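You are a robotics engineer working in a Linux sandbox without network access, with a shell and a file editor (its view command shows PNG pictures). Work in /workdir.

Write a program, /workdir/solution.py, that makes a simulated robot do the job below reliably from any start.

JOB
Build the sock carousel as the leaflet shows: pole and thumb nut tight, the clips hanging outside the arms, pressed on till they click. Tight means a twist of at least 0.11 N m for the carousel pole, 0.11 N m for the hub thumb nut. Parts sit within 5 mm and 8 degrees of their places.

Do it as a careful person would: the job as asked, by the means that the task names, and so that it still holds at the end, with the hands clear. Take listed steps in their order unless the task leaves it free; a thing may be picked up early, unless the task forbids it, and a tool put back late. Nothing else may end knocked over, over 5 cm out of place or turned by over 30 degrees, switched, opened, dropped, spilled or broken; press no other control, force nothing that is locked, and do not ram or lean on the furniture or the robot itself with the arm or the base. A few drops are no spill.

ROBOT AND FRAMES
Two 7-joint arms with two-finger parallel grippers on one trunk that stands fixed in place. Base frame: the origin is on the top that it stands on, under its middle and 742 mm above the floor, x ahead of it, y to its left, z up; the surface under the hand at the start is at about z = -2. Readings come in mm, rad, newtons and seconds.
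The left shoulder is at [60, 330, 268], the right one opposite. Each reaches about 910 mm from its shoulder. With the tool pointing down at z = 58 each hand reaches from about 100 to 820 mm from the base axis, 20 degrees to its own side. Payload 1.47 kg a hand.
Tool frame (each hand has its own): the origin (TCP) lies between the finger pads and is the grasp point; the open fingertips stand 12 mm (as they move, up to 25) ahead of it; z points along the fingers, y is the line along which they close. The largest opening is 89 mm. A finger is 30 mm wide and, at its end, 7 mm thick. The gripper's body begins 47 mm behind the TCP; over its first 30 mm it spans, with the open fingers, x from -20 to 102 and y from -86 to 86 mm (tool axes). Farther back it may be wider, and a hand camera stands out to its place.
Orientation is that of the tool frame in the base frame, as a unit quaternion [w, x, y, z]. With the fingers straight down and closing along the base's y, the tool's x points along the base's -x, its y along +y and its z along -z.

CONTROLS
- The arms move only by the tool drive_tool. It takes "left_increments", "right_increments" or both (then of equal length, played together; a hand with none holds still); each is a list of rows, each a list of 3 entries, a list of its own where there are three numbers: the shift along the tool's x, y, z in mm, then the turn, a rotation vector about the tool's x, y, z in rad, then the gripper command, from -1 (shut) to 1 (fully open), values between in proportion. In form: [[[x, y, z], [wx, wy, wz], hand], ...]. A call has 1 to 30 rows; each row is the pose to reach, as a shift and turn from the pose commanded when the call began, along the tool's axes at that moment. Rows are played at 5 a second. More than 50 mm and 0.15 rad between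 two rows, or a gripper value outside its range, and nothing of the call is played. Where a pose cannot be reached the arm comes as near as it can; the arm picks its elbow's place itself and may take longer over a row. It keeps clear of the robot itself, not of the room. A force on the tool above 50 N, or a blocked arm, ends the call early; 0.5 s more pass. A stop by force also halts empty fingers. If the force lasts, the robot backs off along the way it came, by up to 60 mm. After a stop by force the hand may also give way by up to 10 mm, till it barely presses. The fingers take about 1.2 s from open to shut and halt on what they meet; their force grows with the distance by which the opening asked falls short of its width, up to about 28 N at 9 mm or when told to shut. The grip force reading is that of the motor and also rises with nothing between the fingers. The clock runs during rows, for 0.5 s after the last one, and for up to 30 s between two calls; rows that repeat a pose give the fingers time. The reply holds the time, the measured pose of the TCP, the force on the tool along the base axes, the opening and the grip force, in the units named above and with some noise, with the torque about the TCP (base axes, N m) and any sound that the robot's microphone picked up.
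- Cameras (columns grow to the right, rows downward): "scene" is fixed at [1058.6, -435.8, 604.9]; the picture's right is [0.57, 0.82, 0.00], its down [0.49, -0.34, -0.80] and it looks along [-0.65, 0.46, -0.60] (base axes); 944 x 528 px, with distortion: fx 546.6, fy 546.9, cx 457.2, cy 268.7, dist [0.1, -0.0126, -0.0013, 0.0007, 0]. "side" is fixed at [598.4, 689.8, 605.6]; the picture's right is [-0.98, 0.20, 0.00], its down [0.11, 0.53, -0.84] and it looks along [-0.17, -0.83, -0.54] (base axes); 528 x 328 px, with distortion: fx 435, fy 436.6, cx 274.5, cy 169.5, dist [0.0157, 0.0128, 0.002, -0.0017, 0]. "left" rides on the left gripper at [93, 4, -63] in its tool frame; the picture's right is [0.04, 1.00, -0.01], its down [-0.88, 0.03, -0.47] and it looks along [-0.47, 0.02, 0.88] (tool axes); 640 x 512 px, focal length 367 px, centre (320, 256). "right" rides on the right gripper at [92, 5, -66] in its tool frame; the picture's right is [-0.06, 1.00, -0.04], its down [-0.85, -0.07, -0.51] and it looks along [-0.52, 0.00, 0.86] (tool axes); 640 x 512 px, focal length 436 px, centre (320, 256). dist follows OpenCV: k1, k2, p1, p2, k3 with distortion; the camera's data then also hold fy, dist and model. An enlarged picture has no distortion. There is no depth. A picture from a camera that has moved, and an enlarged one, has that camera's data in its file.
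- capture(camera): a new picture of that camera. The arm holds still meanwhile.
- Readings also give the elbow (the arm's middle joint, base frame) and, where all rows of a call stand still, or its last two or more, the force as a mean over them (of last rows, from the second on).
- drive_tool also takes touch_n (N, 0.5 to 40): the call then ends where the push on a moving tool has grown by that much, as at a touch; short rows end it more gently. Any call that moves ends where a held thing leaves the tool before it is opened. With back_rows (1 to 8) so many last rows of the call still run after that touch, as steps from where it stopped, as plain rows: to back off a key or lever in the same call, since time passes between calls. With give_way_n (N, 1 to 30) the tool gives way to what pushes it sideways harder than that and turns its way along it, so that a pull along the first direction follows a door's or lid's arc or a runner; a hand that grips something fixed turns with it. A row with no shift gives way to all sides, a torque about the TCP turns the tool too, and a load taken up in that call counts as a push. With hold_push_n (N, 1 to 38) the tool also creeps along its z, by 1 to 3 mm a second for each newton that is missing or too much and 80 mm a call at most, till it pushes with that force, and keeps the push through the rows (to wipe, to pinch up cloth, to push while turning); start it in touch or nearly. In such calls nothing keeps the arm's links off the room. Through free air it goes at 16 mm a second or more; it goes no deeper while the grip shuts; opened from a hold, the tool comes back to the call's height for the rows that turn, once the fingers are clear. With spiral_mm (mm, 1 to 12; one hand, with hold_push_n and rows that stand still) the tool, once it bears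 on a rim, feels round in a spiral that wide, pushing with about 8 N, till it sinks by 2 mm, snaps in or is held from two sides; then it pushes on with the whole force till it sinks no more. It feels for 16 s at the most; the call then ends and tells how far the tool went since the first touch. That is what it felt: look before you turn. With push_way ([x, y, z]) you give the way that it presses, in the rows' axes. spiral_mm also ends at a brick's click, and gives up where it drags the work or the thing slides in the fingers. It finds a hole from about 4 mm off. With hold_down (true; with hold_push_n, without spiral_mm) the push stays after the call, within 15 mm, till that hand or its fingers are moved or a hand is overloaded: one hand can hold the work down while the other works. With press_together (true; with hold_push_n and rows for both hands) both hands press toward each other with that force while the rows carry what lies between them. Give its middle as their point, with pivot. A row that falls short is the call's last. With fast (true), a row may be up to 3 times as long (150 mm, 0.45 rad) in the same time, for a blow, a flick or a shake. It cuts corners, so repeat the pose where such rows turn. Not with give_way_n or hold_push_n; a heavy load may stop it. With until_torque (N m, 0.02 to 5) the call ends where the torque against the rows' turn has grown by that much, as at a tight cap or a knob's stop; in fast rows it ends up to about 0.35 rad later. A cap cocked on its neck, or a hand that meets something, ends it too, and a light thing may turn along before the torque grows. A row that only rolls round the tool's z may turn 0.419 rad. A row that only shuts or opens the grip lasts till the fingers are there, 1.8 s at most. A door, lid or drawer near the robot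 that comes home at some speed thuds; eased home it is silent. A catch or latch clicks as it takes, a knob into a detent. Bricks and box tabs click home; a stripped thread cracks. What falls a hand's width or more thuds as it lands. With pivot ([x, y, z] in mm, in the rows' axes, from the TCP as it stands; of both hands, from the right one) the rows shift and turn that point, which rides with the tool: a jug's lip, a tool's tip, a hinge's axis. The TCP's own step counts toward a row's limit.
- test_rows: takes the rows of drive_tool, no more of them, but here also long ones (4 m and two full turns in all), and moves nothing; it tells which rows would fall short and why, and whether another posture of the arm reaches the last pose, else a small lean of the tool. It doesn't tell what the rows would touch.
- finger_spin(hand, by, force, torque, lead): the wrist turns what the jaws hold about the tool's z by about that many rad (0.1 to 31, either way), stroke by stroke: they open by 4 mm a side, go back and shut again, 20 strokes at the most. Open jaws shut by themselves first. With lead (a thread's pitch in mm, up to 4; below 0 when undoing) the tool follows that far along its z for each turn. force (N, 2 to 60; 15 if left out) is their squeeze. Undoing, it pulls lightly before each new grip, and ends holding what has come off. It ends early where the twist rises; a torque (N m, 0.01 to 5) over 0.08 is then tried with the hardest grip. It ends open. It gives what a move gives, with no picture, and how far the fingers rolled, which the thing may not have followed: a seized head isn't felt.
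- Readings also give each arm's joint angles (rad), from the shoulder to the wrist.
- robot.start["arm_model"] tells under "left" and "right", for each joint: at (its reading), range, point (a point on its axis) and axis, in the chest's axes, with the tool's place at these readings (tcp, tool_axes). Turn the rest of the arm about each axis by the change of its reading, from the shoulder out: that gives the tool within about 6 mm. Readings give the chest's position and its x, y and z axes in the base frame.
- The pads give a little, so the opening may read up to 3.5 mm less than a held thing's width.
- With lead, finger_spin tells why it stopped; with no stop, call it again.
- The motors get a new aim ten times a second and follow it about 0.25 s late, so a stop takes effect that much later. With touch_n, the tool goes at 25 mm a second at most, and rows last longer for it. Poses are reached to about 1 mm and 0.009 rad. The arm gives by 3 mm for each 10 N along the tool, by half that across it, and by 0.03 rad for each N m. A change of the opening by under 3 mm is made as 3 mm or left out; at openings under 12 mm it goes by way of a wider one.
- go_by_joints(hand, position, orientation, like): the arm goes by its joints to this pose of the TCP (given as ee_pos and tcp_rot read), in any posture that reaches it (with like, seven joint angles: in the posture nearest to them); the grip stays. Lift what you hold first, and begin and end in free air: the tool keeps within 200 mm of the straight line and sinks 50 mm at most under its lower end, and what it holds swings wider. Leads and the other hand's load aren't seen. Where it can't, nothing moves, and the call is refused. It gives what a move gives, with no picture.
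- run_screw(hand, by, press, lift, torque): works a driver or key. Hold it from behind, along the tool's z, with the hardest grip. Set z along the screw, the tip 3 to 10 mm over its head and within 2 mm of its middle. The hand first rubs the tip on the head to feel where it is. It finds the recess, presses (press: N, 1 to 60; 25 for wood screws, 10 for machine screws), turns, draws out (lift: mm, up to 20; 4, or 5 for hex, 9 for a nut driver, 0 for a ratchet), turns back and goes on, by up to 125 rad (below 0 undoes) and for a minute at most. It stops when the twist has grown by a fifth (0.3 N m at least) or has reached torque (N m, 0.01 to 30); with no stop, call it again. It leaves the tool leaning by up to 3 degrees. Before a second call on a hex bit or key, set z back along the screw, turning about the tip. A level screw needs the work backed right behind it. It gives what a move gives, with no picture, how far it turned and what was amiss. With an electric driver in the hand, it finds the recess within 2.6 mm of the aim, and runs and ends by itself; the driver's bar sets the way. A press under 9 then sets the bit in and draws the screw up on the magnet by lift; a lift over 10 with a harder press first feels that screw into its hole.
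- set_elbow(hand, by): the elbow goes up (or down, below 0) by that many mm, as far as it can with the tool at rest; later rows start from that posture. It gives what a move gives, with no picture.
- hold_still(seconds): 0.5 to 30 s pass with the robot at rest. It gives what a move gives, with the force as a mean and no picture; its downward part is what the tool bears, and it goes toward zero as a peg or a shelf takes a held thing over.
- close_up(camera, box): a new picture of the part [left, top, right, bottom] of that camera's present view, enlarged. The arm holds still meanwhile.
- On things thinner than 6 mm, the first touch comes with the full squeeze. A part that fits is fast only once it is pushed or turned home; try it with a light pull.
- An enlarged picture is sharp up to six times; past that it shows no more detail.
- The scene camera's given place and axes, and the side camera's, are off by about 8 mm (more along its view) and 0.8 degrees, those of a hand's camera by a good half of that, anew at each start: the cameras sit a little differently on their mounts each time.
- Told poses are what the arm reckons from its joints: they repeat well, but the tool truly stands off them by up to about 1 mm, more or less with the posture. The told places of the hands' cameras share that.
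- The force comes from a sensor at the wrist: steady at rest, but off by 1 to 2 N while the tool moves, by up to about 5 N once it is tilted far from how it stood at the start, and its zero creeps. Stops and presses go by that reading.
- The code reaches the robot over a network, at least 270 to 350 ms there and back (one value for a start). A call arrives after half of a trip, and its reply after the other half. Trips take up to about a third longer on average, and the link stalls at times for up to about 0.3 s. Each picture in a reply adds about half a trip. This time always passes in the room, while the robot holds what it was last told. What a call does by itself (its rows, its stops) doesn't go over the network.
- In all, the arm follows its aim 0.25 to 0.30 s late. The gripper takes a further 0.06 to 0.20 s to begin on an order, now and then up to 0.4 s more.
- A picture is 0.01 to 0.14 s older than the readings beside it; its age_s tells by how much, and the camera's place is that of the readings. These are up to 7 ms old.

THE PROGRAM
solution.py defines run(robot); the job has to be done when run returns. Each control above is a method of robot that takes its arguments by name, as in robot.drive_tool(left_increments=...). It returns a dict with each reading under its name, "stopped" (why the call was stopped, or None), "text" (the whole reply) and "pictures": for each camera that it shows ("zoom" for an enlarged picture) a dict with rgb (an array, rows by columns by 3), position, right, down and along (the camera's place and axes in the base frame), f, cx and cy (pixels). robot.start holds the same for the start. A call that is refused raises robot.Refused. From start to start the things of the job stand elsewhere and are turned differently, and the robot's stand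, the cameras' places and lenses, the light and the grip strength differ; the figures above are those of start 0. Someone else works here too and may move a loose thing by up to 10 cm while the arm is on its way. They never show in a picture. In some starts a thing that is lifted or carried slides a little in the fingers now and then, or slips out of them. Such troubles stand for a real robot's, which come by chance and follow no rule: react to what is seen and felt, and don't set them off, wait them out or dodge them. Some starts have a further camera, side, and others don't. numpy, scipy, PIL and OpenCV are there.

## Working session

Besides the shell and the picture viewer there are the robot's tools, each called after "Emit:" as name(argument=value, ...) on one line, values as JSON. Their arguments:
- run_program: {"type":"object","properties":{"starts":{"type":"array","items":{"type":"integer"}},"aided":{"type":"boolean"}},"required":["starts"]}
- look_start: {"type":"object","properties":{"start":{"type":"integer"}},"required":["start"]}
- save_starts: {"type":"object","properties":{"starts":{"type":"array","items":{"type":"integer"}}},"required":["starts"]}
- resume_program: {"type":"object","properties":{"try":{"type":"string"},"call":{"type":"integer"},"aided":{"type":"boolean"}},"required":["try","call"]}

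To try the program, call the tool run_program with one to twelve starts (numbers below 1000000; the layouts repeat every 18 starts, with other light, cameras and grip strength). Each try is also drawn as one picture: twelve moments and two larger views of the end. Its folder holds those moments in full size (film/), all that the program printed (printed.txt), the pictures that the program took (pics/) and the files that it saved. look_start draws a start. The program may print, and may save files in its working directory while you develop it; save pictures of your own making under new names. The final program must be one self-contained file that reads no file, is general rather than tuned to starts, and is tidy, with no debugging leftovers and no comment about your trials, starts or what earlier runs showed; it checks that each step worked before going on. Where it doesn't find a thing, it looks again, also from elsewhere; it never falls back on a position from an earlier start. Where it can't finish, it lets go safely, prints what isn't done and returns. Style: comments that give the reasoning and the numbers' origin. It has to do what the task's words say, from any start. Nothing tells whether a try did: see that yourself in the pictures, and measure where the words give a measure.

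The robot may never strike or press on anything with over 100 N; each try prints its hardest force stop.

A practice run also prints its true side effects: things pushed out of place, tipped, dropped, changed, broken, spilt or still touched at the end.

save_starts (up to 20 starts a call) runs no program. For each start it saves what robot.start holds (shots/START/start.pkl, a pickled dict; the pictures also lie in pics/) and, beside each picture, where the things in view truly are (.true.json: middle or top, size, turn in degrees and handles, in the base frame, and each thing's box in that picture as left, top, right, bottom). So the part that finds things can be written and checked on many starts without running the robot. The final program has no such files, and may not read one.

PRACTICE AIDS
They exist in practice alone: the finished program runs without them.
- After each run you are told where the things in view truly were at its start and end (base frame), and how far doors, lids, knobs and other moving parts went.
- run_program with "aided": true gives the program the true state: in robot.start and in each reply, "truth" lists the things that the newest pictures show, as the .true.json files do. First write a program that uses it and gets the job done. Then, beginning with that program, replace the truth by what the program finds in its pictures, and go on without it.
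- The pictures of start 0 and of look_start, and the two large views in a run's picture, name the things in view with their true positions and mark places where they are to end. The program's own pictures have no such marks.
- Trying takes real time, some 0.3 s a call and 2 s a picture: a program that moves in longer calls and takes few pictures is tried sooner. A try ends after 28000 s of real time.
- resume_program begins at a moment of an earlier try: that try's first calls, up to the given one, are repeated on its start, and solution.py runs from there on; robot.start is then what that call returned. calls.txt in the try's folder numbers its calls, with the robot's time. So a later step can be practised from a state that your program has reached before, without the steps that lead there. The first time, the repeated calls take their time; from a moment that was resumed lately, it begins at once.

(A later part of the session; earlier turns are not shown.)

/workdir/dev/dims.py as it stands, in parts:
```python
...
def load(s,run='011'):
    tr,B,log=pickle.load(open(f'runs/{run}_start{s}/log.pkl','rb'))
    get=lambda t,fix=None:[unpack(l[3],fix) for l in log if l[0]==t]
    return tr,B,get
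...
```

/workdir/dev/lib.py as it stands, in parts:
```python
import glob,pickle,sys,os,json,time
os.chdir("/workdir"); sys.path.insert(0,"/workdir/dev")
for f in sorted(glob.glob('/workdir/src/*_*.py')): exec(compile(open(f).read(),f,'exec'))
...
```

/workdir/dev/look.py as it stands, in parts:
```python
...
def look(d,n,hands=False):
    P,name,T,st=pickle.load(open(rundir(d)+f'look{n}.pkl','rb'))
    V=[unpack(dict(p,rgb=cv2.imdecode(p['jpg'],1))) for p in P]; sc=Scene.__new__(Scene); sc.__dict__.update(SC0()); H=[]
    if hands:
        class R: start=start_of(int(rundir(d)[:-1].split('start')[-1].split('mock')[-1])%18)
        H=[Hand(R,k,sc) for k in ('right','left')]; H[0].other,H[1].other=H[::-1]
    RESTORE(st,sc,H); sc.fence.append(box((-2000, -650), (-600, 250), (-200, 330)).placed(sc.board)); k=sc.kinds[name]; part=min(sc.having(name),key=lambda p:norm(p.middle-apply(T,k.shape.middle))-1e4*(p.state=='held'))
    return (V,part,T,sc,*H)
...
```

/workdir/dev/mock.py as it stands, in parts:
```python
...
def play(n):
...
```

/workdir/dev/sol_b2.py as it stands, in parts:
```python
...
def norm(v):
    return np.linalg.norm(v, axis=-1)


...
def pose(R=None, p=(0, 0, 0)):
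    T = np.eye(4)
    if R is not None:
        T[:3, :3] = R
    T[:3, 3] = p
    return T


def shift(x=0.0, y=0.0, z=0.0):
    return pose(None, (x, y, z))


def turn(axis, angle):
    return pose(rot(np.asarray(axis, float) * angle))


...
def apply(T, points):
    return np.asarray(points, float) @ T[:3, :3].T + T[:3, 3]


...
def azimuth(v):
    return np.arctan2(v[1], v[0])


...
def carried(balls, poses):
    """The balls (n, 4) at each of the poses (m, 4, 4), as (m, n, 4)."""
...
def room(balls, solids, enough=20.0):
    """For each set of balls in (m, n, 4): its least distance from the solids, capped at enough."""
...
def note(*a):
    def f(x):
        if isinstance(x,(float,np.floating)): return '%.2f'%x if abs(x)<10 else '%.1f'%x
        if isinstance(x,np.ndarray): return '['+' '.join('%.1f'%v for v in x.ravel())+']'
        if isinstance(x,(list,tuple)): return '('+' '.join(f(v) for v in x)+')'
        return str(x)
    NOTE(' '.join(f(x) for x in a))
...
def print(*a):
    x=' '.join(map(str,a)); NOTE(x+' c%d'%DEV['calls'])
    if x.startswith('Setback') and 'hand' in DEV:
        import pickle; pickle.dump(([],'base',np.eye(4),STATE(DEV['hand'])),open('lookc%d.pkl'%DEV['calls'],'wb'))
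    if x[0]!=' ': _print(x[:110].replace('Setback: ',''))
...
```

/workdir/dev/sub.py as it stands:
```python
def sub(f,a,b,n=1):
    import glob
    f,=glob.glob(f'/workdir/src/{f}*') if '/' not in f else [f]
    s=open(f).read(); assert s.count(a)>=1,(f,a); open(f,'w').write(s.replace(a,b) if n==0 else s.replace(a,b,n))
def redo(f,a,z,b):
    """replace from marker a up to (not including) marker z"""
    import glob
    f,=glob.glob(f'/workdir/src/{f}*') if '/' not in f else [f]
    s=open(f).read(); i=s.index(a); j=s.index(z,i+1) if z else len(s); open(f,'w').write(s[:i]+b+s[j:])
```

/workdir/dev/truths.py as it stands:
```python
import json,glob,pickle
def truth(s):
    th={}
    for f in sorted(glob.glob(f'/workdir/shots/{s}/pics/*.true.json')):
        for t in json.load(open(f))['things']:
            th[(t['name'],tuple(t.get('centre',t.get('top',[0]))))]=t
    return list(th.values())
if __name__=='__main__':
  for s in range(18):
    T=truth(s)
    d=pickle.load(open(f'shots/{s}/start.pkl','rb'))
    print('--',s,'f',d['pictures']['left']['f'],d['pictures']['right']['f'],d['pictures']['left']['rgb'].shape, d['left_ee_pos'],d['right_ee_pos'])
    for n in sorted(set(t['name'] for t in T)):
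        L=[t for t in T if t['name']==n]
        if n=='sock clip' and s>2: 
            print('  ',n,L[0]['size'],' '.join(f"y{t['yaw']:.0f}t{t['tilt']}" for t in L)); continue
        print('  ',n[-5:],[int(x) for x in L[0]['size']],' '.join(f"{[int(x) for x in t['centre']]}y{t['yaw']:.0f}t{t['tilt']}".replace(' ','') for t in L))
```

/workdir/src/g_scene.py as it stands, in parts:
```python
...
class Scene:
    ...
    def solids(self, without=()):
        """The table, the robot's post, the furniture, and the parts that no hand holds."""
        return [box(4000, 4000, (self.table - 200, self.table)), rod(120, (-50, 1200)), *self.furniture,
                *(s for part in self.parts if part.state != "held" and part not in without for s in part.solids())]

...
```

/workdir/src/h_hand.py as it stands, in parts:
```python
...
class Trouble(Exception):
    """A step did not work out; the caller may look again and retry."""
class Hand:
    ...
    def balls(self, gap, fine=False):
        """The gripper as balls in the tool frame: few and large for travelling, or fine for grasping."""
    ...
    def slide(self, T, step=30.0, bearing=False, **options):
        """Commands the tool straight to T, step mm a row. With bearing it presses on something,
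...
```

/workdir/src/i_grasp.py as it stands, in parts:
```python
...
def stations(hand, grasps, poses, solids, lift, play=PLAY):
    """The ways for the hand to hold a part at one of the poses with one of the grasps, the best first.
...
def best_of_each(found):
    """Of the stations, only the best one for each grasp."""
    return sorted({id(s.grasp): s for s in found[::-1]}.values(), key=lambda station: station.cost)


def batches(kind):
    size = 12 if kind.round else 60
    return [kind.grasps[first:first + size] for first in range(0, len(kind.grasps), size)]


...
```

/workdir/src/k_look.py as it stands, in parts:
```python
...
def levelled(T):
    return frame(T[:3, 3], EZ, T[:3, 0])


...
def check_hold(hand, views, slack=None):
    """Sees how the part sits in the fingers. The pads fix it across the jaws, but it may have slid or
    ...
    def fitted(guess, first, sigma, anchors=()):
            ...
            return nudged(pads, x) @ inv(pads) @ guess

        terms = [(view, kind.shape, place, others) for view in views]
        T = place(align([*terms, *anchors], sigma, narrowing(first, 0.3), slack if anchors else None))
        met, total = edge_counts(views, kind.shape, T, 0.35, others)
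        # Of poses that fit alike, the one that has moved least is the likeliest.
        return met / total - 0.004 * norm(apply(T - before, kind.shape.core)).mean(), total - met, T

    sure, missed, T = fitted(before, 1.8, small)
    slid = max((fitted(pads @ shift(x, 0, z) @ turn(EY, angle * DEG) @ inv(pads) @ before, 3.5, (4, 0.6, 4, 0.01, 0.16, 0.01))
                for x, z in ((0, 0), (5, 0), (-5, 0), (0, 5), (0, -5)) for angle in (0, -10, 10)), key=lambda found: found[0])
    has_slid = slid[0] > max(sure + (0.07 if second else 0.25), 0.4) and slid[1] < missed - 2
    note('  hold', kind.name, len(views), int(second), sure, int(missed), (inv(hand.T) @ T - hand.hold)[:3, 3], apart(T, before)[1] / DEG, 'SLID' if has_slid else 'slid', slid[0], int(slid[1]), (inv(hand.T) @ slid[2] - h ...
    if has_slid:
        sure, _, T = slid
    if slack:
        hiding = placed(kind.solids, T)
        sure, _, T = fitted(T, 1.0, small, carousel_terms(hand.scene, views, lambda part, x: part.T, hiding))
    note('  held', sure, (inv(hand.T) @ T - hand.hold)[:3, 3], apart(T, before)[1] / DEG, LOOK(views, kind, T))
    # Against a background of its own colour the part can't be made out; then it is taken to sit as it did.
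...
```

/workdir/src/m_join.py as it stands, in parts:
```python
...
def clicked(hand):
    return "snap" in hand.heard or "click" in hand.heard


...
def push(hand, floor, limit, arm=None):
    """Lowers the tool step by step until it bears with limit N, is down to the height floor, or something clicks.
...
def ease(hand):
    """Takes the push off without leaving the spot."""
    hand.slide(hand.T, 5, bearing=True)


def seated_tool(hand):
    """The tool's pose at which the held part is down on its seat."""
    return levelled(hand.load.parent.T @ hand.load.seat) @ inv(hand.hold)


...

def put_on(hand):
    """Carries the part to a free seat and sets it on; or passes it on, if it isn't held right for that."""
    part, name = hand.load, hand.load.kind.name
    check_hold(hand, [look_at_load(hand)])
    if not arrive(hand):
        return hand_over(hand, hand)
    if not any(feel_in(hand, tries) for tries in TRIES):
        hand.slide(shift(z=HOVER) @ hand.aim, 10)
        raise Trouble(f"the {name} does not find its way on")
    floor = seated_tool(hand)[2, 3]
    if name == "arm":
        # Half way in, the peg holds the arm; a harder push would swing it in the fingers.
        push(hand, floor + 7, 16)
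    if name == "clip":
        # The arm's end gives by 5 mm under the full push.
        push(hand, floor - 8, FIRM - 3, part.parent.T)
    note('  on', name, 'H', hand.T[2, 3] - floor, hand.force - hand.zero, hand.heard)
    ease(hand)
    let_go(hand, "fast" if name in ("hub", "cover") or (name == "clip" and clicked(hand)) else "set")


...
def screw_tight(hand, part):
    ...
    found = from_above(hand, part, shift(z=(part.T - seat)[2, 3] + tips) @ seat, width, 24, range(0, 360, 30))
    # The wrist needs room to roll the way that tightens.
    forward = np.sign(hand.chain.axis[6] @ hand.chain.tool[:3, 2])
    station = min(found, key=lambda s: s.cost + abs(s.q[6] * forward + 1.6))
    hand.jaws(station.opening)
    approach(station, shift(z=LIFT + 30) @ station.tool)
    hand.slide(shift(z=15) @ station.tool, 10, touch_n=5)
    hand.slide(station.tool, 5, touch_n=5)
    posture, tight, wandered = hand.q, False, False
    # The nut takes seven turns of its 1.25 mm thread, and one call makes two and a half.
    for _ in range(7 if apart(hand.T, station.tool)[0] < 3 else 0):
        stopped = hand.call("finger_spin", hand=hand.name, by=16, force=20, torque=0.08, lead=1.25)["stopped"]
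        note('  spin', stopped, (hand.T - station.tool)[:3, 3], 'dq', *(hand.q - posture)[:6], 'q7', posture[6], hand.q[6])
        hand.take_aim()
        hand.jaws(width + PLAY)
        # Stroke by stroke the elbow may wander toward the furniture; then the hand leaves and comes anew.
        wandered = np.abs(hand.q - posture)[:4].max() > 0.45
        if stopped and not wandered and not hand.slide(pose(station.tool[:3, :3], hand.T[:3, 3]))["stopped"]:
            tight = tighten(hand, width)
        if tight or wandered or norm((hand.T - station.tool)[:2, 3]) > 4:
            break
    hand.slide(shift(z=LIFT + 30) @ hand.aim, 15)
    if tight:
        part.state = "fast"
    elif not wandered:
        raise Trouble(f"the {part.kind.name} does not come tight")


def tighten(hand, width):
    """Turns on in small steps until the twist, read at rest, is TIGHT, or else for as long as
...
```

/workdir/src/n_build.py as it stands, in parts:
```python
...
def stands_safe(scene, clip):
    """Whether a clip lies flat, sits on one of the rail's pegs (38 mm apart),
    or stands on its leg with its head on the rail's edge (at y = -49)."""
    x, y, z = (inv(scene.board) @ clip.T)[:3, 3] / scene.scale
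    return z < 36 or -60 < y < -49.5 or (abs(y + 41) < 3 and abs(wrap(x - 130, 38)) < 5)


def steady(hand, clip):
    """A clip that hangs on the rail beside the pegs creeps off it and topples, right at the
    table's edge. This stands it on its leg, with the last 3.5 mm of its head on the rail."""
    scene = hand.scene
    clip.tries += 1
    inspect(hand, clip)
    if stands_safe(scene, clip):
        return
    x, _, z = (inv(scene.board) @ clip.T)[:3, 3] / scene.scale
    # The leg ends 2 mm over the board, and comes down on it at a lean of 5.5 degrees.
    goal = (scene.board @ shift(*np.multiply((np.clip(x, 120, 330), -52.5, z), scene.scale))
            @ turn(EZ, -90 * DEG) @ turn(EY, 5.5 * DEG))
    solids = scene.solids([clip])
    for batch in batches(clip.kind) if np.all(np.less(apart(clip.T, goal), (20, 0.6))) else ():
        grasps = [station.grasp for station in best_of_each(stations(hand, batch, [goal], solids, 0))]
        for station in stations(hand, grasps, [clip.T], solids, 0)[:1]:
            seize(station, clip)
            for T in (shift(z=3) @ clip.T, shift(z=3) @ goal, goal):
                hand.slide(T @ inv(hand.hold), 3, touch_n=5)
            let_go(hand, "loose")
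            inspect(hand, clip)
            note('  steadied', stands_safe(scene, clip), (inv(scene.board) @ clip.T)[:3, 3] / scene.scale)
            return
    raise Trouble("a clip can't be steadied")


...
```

```bash
cd /workdir && cat > /tmp/ed1.py <<'EOF'
import sys; sys.path.insert(0,'/workdir/dev')
from sub import *
# 1 steady
sub('n_build','''table's edge. This stands it on its leg, with the last 3.5 mm of its head on the rail."""''','''table's edge. This stands it on its leg, with its head leaning on the rail's side."""''')
sub('n_build','''or stands on its leg with its head on the rail's edge (at y = -49)."""''','''or stands on its leg with its head at the rail's edge (at y = -49)."""''')
sub('n_build','''    x, _, z = (inv(scene.board) @ clip.T)[:3, 3] / scene.scale
    # The leg ends 2 mm over the board, and comes down on it at a lean of 5.5 degrees.
    goal = (scene.board @ shift(*np.multiply((np.clip(x, 120, 330), -52.5, z), scene.scale))
            @ turn(EZ, -90 * DEG) @ turn(EY, 5.5 * DEG))
''','''    x = np.clip((inv(scene.board) @ clip.T)[0, 3] / scene.scale, 120, 330)
    # Its weight lies over the foot's inner edge, so with a lean of 3 degrees it can only fall against the rail.
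    goal = scene.board @ shift(*np.multiply((x, -58, 43), scene.scale)) @ turn(EZ, -90 * DEG) @ turn(EY, -3 * DEG)
''')
sub('n_build','for T in (shift(z=3) @ clip.T, shift(z=3) @ goal, goal):','for T in (shift(z=3) @ clip.T, shift(z=6) @ goal, goal):')
sub('n_build','-60 < y < -49.5','-61 < y < -49.5')
sub('n_build','(20, 0.6)','(26, 0.6)')
# 3 roll back
sub('m_join','''    posture, tight, wandered = hand.q, False, False
''','''    posture, tight, wandered = hand.q, False, False

    def roll_back():
        return not hand.slide(pose(station.tool[:3, :3], hand.T[:3, 3]))["stopped"]

''')
sub('m_join','''        if stopped and not wandered and not hand.slide(pose(station.tool[:3, :3], hand.T[:3, 3]))["stopped"]:
            tight = tighten(hand, width)
        if tight or wandered or norm((hand.T - station.tool)[:2, 3]) > 4:
            break
''','''        if stopped and not wandered and roll_back():
            tight = tighten(hand, width)
        if tight or wandered or not roll_back() or norm((hand.T - station.tool)[:2, 3]) > 4:
            break
''')
# 4, 5 clip
sub('m_join','''def put_on(hand):''','''def press_clip(hand):
    """Presses the held clip on its pin, and by it swings the arm into the middle of its socket's play."""
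    arm = hand.load.parent
    # The arm's end gives by 5 mm under the full push, and it follows the tool back.
    push(hand, seated_tool(hand)[2, 3] - 8, FIRM - 3, arm.T)
    note('  on clip H', hand.T[2, 3] - seated_tool(hand)[2, 3], hand.force - hand.zero, hand.heard)
    for _ in range(3):
        ease(hand)
        note('    eased', hand.T[2, 3] - seated_tool(hand)[2, 3], hand.force - hand.zero)
    spot, straight = hand.aim, levelled(arm.parent.T @ arm.seat)
    if not clicked(hand):
        # Beside the pin it would fall once it is let go. On the pin, it resists a light pull outward.
        hand.slide(shift(*3 * straight[:2, 0], 1) @ spot, bearing=True)
        note('  tug', (hand.zero - hand.force) @ straight[:3, :3])
        if (hand.zero - hand.force) @ straight[:3, 0] < 1:
            hand.slide(shift(z=HOVER) @ hand.aim, 10)
            raise Trouble("the clip is not on its pin")
    swing = azimuth(apply(inv(straight), (spot @ hand.hold)[:3, 3]))
    hand.slide(straight @ turn(EZ, -np.clip(swing, -0.1, 0.1)) @ inv(straight) @ spot, 2, bearing=True)
    note('  straightened', swing / DEG, (hand.force - hand.zero) @ straight[:3, :3])
    arm.T = straight


def put_on(hand):''')
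sub('m_join','''    floor = seated_tool(hand)[2, 3]
    if name == "arm":
        # Half way in, the peg holds the arm; a harder push would swing it in the fingers.
        push(hand, floor + 7, 16)
    if name == "clip":
        # The arm's end gives by 5 mm under the full push.
        push(hand, floor - 8, FIRM - 3, part.parent.T)
    note('  on', name, 'H', hand.T[2, 3] - floor, hand.force - hand.zero, hand.heard)
''','''    if name == "arm":
        # Half way in, the peg holds the arm; a harder push would swing it in the fingers.
        push(hand, seated_tool(hand)[2, 3] + 7, 16)
    if name == "clip":
        press_clip(hand)
    note('  set', name, 'H', hand.T[2, 3] - seated_tool(hand)[2, 3], hand.force - hand.zero, hand.heard)
''')
# 4b wide swing
sub('k_look','''    sure, missed, T = fitted(before, 1.8, small)
    slid = max((fitted(pads @ shift(x, 0, z) @ turn(EY, angle * DEG) @ inv(pads) @ before, 3.5, (4, 0.6, 4, 0.01, 0.16, 0.01))
                for x, z in ((0, 0), (5, 0), (-5, 0), (0, 5), (0, -5)) for angle in (0, -10, 10)), key=lambda found: found[0])
''','''    def best_of(angles):
        return max((fitted(pads @ shift(x, 0, z) @ turn(EY, angle * DEG) @ inv(pads) @ before, 3.5, (4, 0.6, 4, 0.01, 0.16, 0.01))
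                    for x, z in ((0, 0), (5, 0), (-5, 0), (0, 5), (0, -5)) for angle in angles), key=lambda found: found[0])

    sure, missed, T = fitted(before, 1.8, small)
    slid = best_of((0, -10, 10))
    if max(sure, slid[0]) < 0.3:
        slid = best_of(range(-70, 71, 10))
''')
EOF
./py /tmp/ed1.py; cat dev/lib.py | head -40; ./py dev/look.py 103:88 103:89 103:90 103:91
```

```text
import glob,pickle,sys,os,json,time
os.chdir("/workdir"); sys.path.insert(0,"/workdir/dev")
for f in sorted(glob.glob('/workdir/src/*_*.py')): exec(compile(open(f).read(),f,'exec'))
from truths import truth as true_things
np.set_printoptions(precision=2,suppress=True,linewidth=180)
def start_of(s): return pickle.load(open(f'/workdir/shots/{s}/start.pkl','rb'))
def tile(ims,cols,out='dev/m1.png',w=None):
    if w: ims=[cv2.resize(i,(w,int(i.shape[0]*w/i.shape[1])),interpolation=cv2.INTER_AREA if w<i.shape[1] else cv2.INTER_CUBIC) for i in ims]
    h=max(i.shape[0] for i in ims); w=max(i.shape[1] for i in ims)
    M=np.zeros((h*((len(ims)+cols-1)//cols),w*cols,3),np.uint8)
    for k,i in enumerate(ims):
        if i.ndim==2: i=np.dstack([i]*3)
        M[(k//cols)*h:(k//cols)*h+i.shape[0],(k%cols)*w:(k%cols)*w+i.shape[1]]=i
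    cv2.imwrite(out,M[...,::-1])
def label(im,t,at=(4,16),col=(255,0,0),s=.5): cv2.putText(im,str(t),(int(at[0]),int(at[1])),cv2.FONT_HERSHEY_SIMPLEX,s,col,1,cv2.LINE_AA); return im
def unpack(p,fix=None):
    v=View(p,fix,p.get('white',1.0),[Solid(*b) for b in p['blockers']])
    if fix is None: v.T=p['T']
    return v
def draw(view,shape,T,im=None,S=1.0,others=(),col=None,within=0.4):
    if im is None: im=cv2.resize(view.rgb,None,fx=S,fy=S,interpolation=cv2.INTER_CUBIC)
    vis=shape.visible(view,T,others)
    if len(vis[0])<4: return im
    e=Edges(view,shape,T,within,vis)
    for p,ok in zip((e.pixels+.5)*S-.5,(e.strength>.3)&(np.abs(e.offset)<e.reach)):
        cv2.circle(im,(int(p[0]*16),int(p[1]*16)),18,col or ((0,255,0) if ok else (255,0,255)),-1,cv2.LINE_AA,4)
    return im
exec(open("/workdir/dev/note.py").read())
```

View /workdir/dev/m1.png

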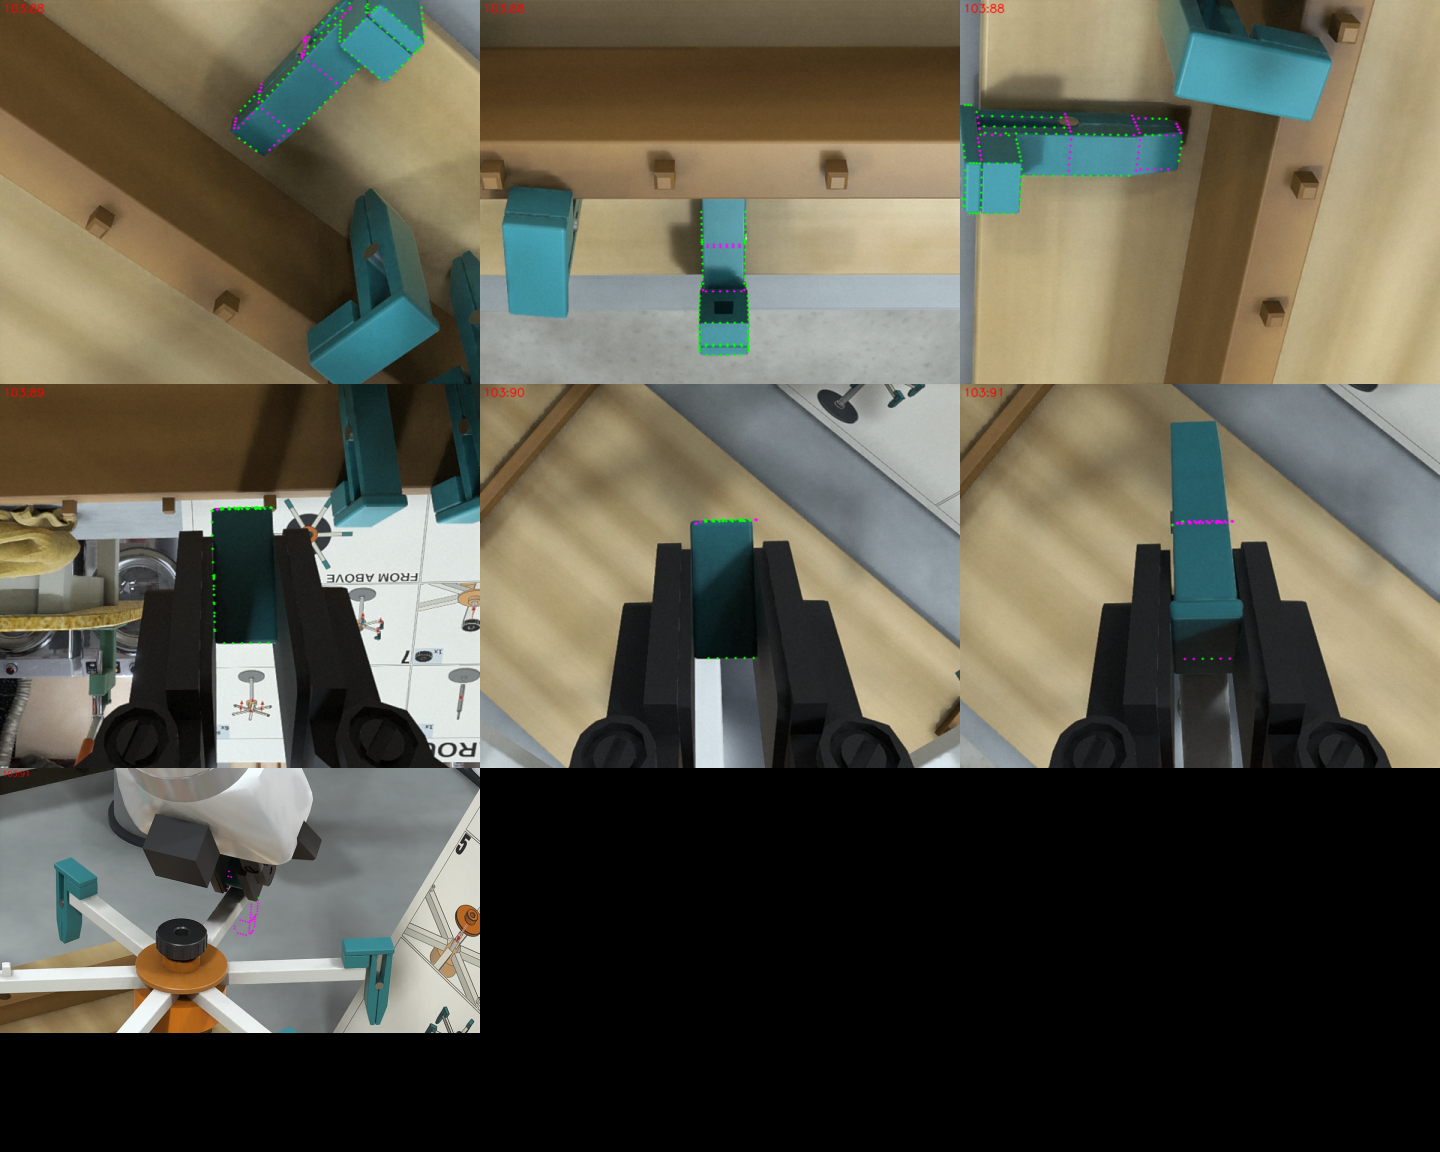

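```bash
cd /workdir && cat > /tmp/ed2.py <<'EOF'
import sys; sys.path.insert(0,'/workdir/dev')
from sub import *
sub('k_look','has_slid = slid[0] > max(sure + (0.07 if second else 0.25), 0.4) and slid[1] < missed - 2','has_slid = slid[0] > max(sure + (0.07 if second else 0.25), 0.4) and slid[1] < missed - (2 if second else 8)')
EOF
./py /tmp/ed2.py; cat > dev/t_h.py <<'EOF'
from look import *
for x in sys.argv[1:]:
    d,n=x.split(':'); V,p,T,sc,R,L=look(d,n,True); h=R if R.load is not None else L
    t=time.time(); b=h.T@h.hold; check_hold(h,V); print(x,'tilt',np.arccos((h.T@h.hold)[2,2])/DEG,apply(h.T@h.hold,p.kind.shape.middle)-apply(T,p.kind.shape.middle),time.time()-t)
EOF
timeout 500 ./py dev/t_h.py 103:91 103:89 87:5 87:6 98:39 98:86 93:51
```

```text
  hold clip 2 1 0.04 85 [0.0 0.1 0.0] 0.06 SLID 0.53 37 [3.4 -0.6 -1.2] 51.0
  held 0.53 [3.4 -0.6 -1.2] 51.0 
103:91 tilt 50.0696999762424 [-7.69  7.88 14.42] 2.4088265895843506
  hold clip 1 0 0.30 14 [-0.2 -0.0 -0.2] 0.01 slid 0.84 10 [-0.4 0.2 2.0] 9.02
  held 0.30 [-0.2 -0.0 -0.2] 0.01 
103:89 tilt 89.35483900123874 [ 0.26 -0.29  3.36] 0.12455534934997559
  hold pole 2 1 0.19 53 [-0.0 -0.0 -0.1] 0.22 SLID 0.41 38 [0.7 0.0 3.1] 1.59
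  held 0.41 [0.7 0.0 3.1] 1.59 
87:5 tilt 1.5788696019367285 [-2.48  5.31  0.68] 0.26836347579956055
  hold pole 2 1 0.23 51 [-0.0 -0.2 0.1] 0.06 slid 0.40 26 [5.1 -0.2 -10.8] 8.31
  held 0.23 [-0.0 -0.2 0.1] 0.06 
87:6 tilt 0.045011404364967346 [ 0.2   0.24 -0.  ] 0.3153703212738037
  hold arm 3 1 0.19 141 [0.1 0.4 0.1] 0.35 slid 0.37 110 [1.4 0.5 -0.9] 1.79
  held 0.19 [0.1 0.4 0.1] 0.35 
98:39 tilt 0.031029250989231663 [ 0.31 -0.08  0.18] 0.48615121841430664
  hold clip 1 0 0.20 86 [0.2 0.2 0.2] 0.02 slid 0.32 70 [6.0 0.2 -3.7] 9.99
  held 0.20 [0.2 0.2 0.2] 0.02 
98:86 tilt 6.521085366715296 [-0.14  0.15  0.16] 0.1859438419342041
  hold arm 1 0 0.10 37 [0.1 -0.0 0.1] 0.01 slid 0.50 30 [6.7 -0.3 -5.1] 10.6
  held 0.10 [0.1 -0.0 0.1] 0.01 
93:51 tilt 102.16664105740692 [-8.24 -1.42 -0.37] 0.12009167671203613
```

```bash
cd /workdir && cat > dev/t_y.py <<'EOF'
from look import *
V,p,T,sc,R,L=look('031_start93',102,True); p.T=T
print(p.middle,T[:3,:3],norm(p.middle-R.chain.shoulder))
kind=p.kind; solids=sc.solids([p]); R.berth=BERTH
for play in (9,30,50):
  for a in (0,-.3,.3,-.6,.6,-.9,.9):
    t=time.time(); P=[shift(*p.middle)@turn(EZ,a)@shift(*-p.middle)@p.T]
    S=best_of_each([s for b in batches(kind) for s in stations(R,b,P,solids,LIFT,play)])
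    S2=[s for s in S if room(carried(R.balls(s.opening,True),[s.tool@shift(z=-b) for b in (0,13,26)]),p.solids(),6).min()>1]
    print(play,a,len(S),len(S2),[(round(s.cost,1),s.grasp.T[:3,3],s.tool[:3,2],round(s.grasp.width,1)) for s in S2[:2]],round(time.time()-t,1))
EOF
timeout 550 ./py dev/t_y.py
```

```text
[ 834.98 -373.11   16.11] [[ 0.01  1.    0.07]
 [ 0.    0.07 -1.  ]
 [-1.    0.01 -0.  ]] 815.9387395409424
9 0 0 0 [] 0.1
9 -0.3 0 0 [] 0.1
9 0.3 0 0 [] 0.2
9 -0.6 217 0 [] 1.2
9 0.6 0 0 [] 0.6
9 -0.9 262 0 [] 1.5
9 0.9 10 0 [] 0.7
30 0 0 0 [] 0.1
30 -0.3 0 0 [] 0.1
30 0.3 0 0 [] 0.1
30 -0.6 209 24 [(np.float64(2.1), array([-5.61,  0.  , 30.14]), array([ 0.47,  0.8 , -0.37]), np.float64(13.9)), (np.float64(2.2), array([-6.17,  0.  , 31.53]), array([ 0.47,  0.8 , -0.37]), np.float64(13.9))] 1.2
30 0.6 0 0 [] 0.5
30 -0.9 262 36 [(np.float64(1.9), array([-5.61,  0.  , 30.14]), array([ 0.69,  0.62, -0.37]), np.float64(13.9)), (np.float64(2.0), array([-9.57,  0.  , 29.88]), array([ 0.64,  0.58, -0.5 ]), np.float64(13.9))] 1.5
30 0.9 4 0 [] 0.5
50 0 0 0 [] 0.1
50 -0.3 0 0 [] 0.1
50 0.3 0 0 [] 0.1
50 -0.6 217 217 [(np.float64(1.9), array([-11.99,   0.  ,  22.4 ]), array([ 0.36,  0.61, -0.71]), np.float64(13.9)), (np.float64(1.9), array([-11.99,   0.  ,  22.4 ]), array([ 0.36,  0.61, -0.71]), np.float64(13.9))] 1.2
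50 0.6 0 0 [] 0.5
50 -0.9 254 254 [(np.float64(1.8), array([-11.99,   0.  ,  22.4 ]), array([ 0.53,  0.47, -0.71]), np.float64(13.9)), (np.float64(1.8), array([-11.99,   0.  ,  22.4 ]), array([ 0.53,  0.47, -0.71]), np.float64(13.9))] 1.4
50 0.9 0 0 [] 0.4
```

```bash
cd /workdir && grep -n "apart" src/*_*.py | cut -c1-170 && sed -n '/^def apart/,/^def /p' src/a_geom.py && cat dev/sub.py
```

```text
src/a_geom.py:82:def apart(A, B):
src/h_hand.py:224:        distance, angle = apart(self.aim, T)
src/h_hand.py:229:        if reply["stopped"] or (not bearing and apart(T, self.T)[0] > 2.5):
src/j_survey.py:30:    # The clips' rail tells the board's ends apart.
src/j_survey.py:268:    note('watcher', watcher.name, met / total, int(total), (view.T - view.told)[:3, 3], apart(view.T, view.told)[1] / DEG, LOOK([view], base.kind, bas
src/k_look.py:8:# pegs are a tight fit. capture: how far apart tries may lie without missing the way in.
src/k_look.py:36:            np.arccos(min(off[2, 2], 1)) if kind.round else apart(seat, T)[1])
src/k_look.py:81:    note('inspect', kind.name, len(views), sure, 'moved', *apart(T, part.T), apply(T, kind.shape.middle), 'up', T[2, 2], LOOK(views, kind, T))
src/k_look.py:303:    note('  hold', kind.name, len(views), int(second), sure, int(missed), (inv(hand.T) @ T - hand.hold)[:3, 3], apart(T, before)[1] / DEG, 'SLID' if has
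src/k_look.py:309:    note('  held', sure, (inv(hand.T) @ T - hand.hold)[:3, 3], apart(T, before)[1] / DEG, LOOK(views, kind, T))
src/l_handle.py:166:    if np.any(np.greater(apart(part.T @ pair[1].grasp.T, pair[1].tool), (3.5, 0.12))):
src/l_handle.py:167:        note('  hand over anew', *apart(part.T @ pair[1].grasp.T, pair[1].tool))
src/m_join.py:67:        if apart(seated_tool(hand), found[0].tool)[0] < 6:
src/m_join.py:81:        if apart(tool, seated_tool(hand))[0] < 2.5:
src/m_join.py:84:        if apart(tool, seated_tool(hand))[0] > 10:
src/m_join.py:199:    for _ in range(7 if apart(hand.T, station.tool)[0] < 3 else 0):
src/n_build.py:6:    """Whether a clip lies flat, sits on one of the rail's pegs (38 mm apart),
src/n_build.py:24:    for batch in batches(clip.kind) if np.all(np.less(apart(clip.T, goal), (26, 0.6))) else ():
def apart(A, B):
    """Distance and angle between two poses."""
    return norm(A[:3, 3] - B[:3, 3]), norm(rotvec(A[:3, :3].T @ B[:3, :3]))


def between(A, B, t):
def sub(f,a,b,n=1):
    import glob
    f,=glob.glob(f'/workdir/src/{f}*') if '/' not in f else [f]
    s=open(f).read(); assert s.count(a)>=1,(f,a); open(f,'w').write(s.replace(a,b) if n==0 else s.replace(a,b,n))
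def redo(f,a,z,b):
    """replace from marker a up to (not including) marker z"""
    import glob
    f,=glob.glob(f'/workdir/src/{f}*') if '/' not in f else [f]
    s=open(f).read(); i=s.index(a); j=s.index(z,i+1) if z else len(s); open(f,'w').write(s[:i]+b+s[j:])
```

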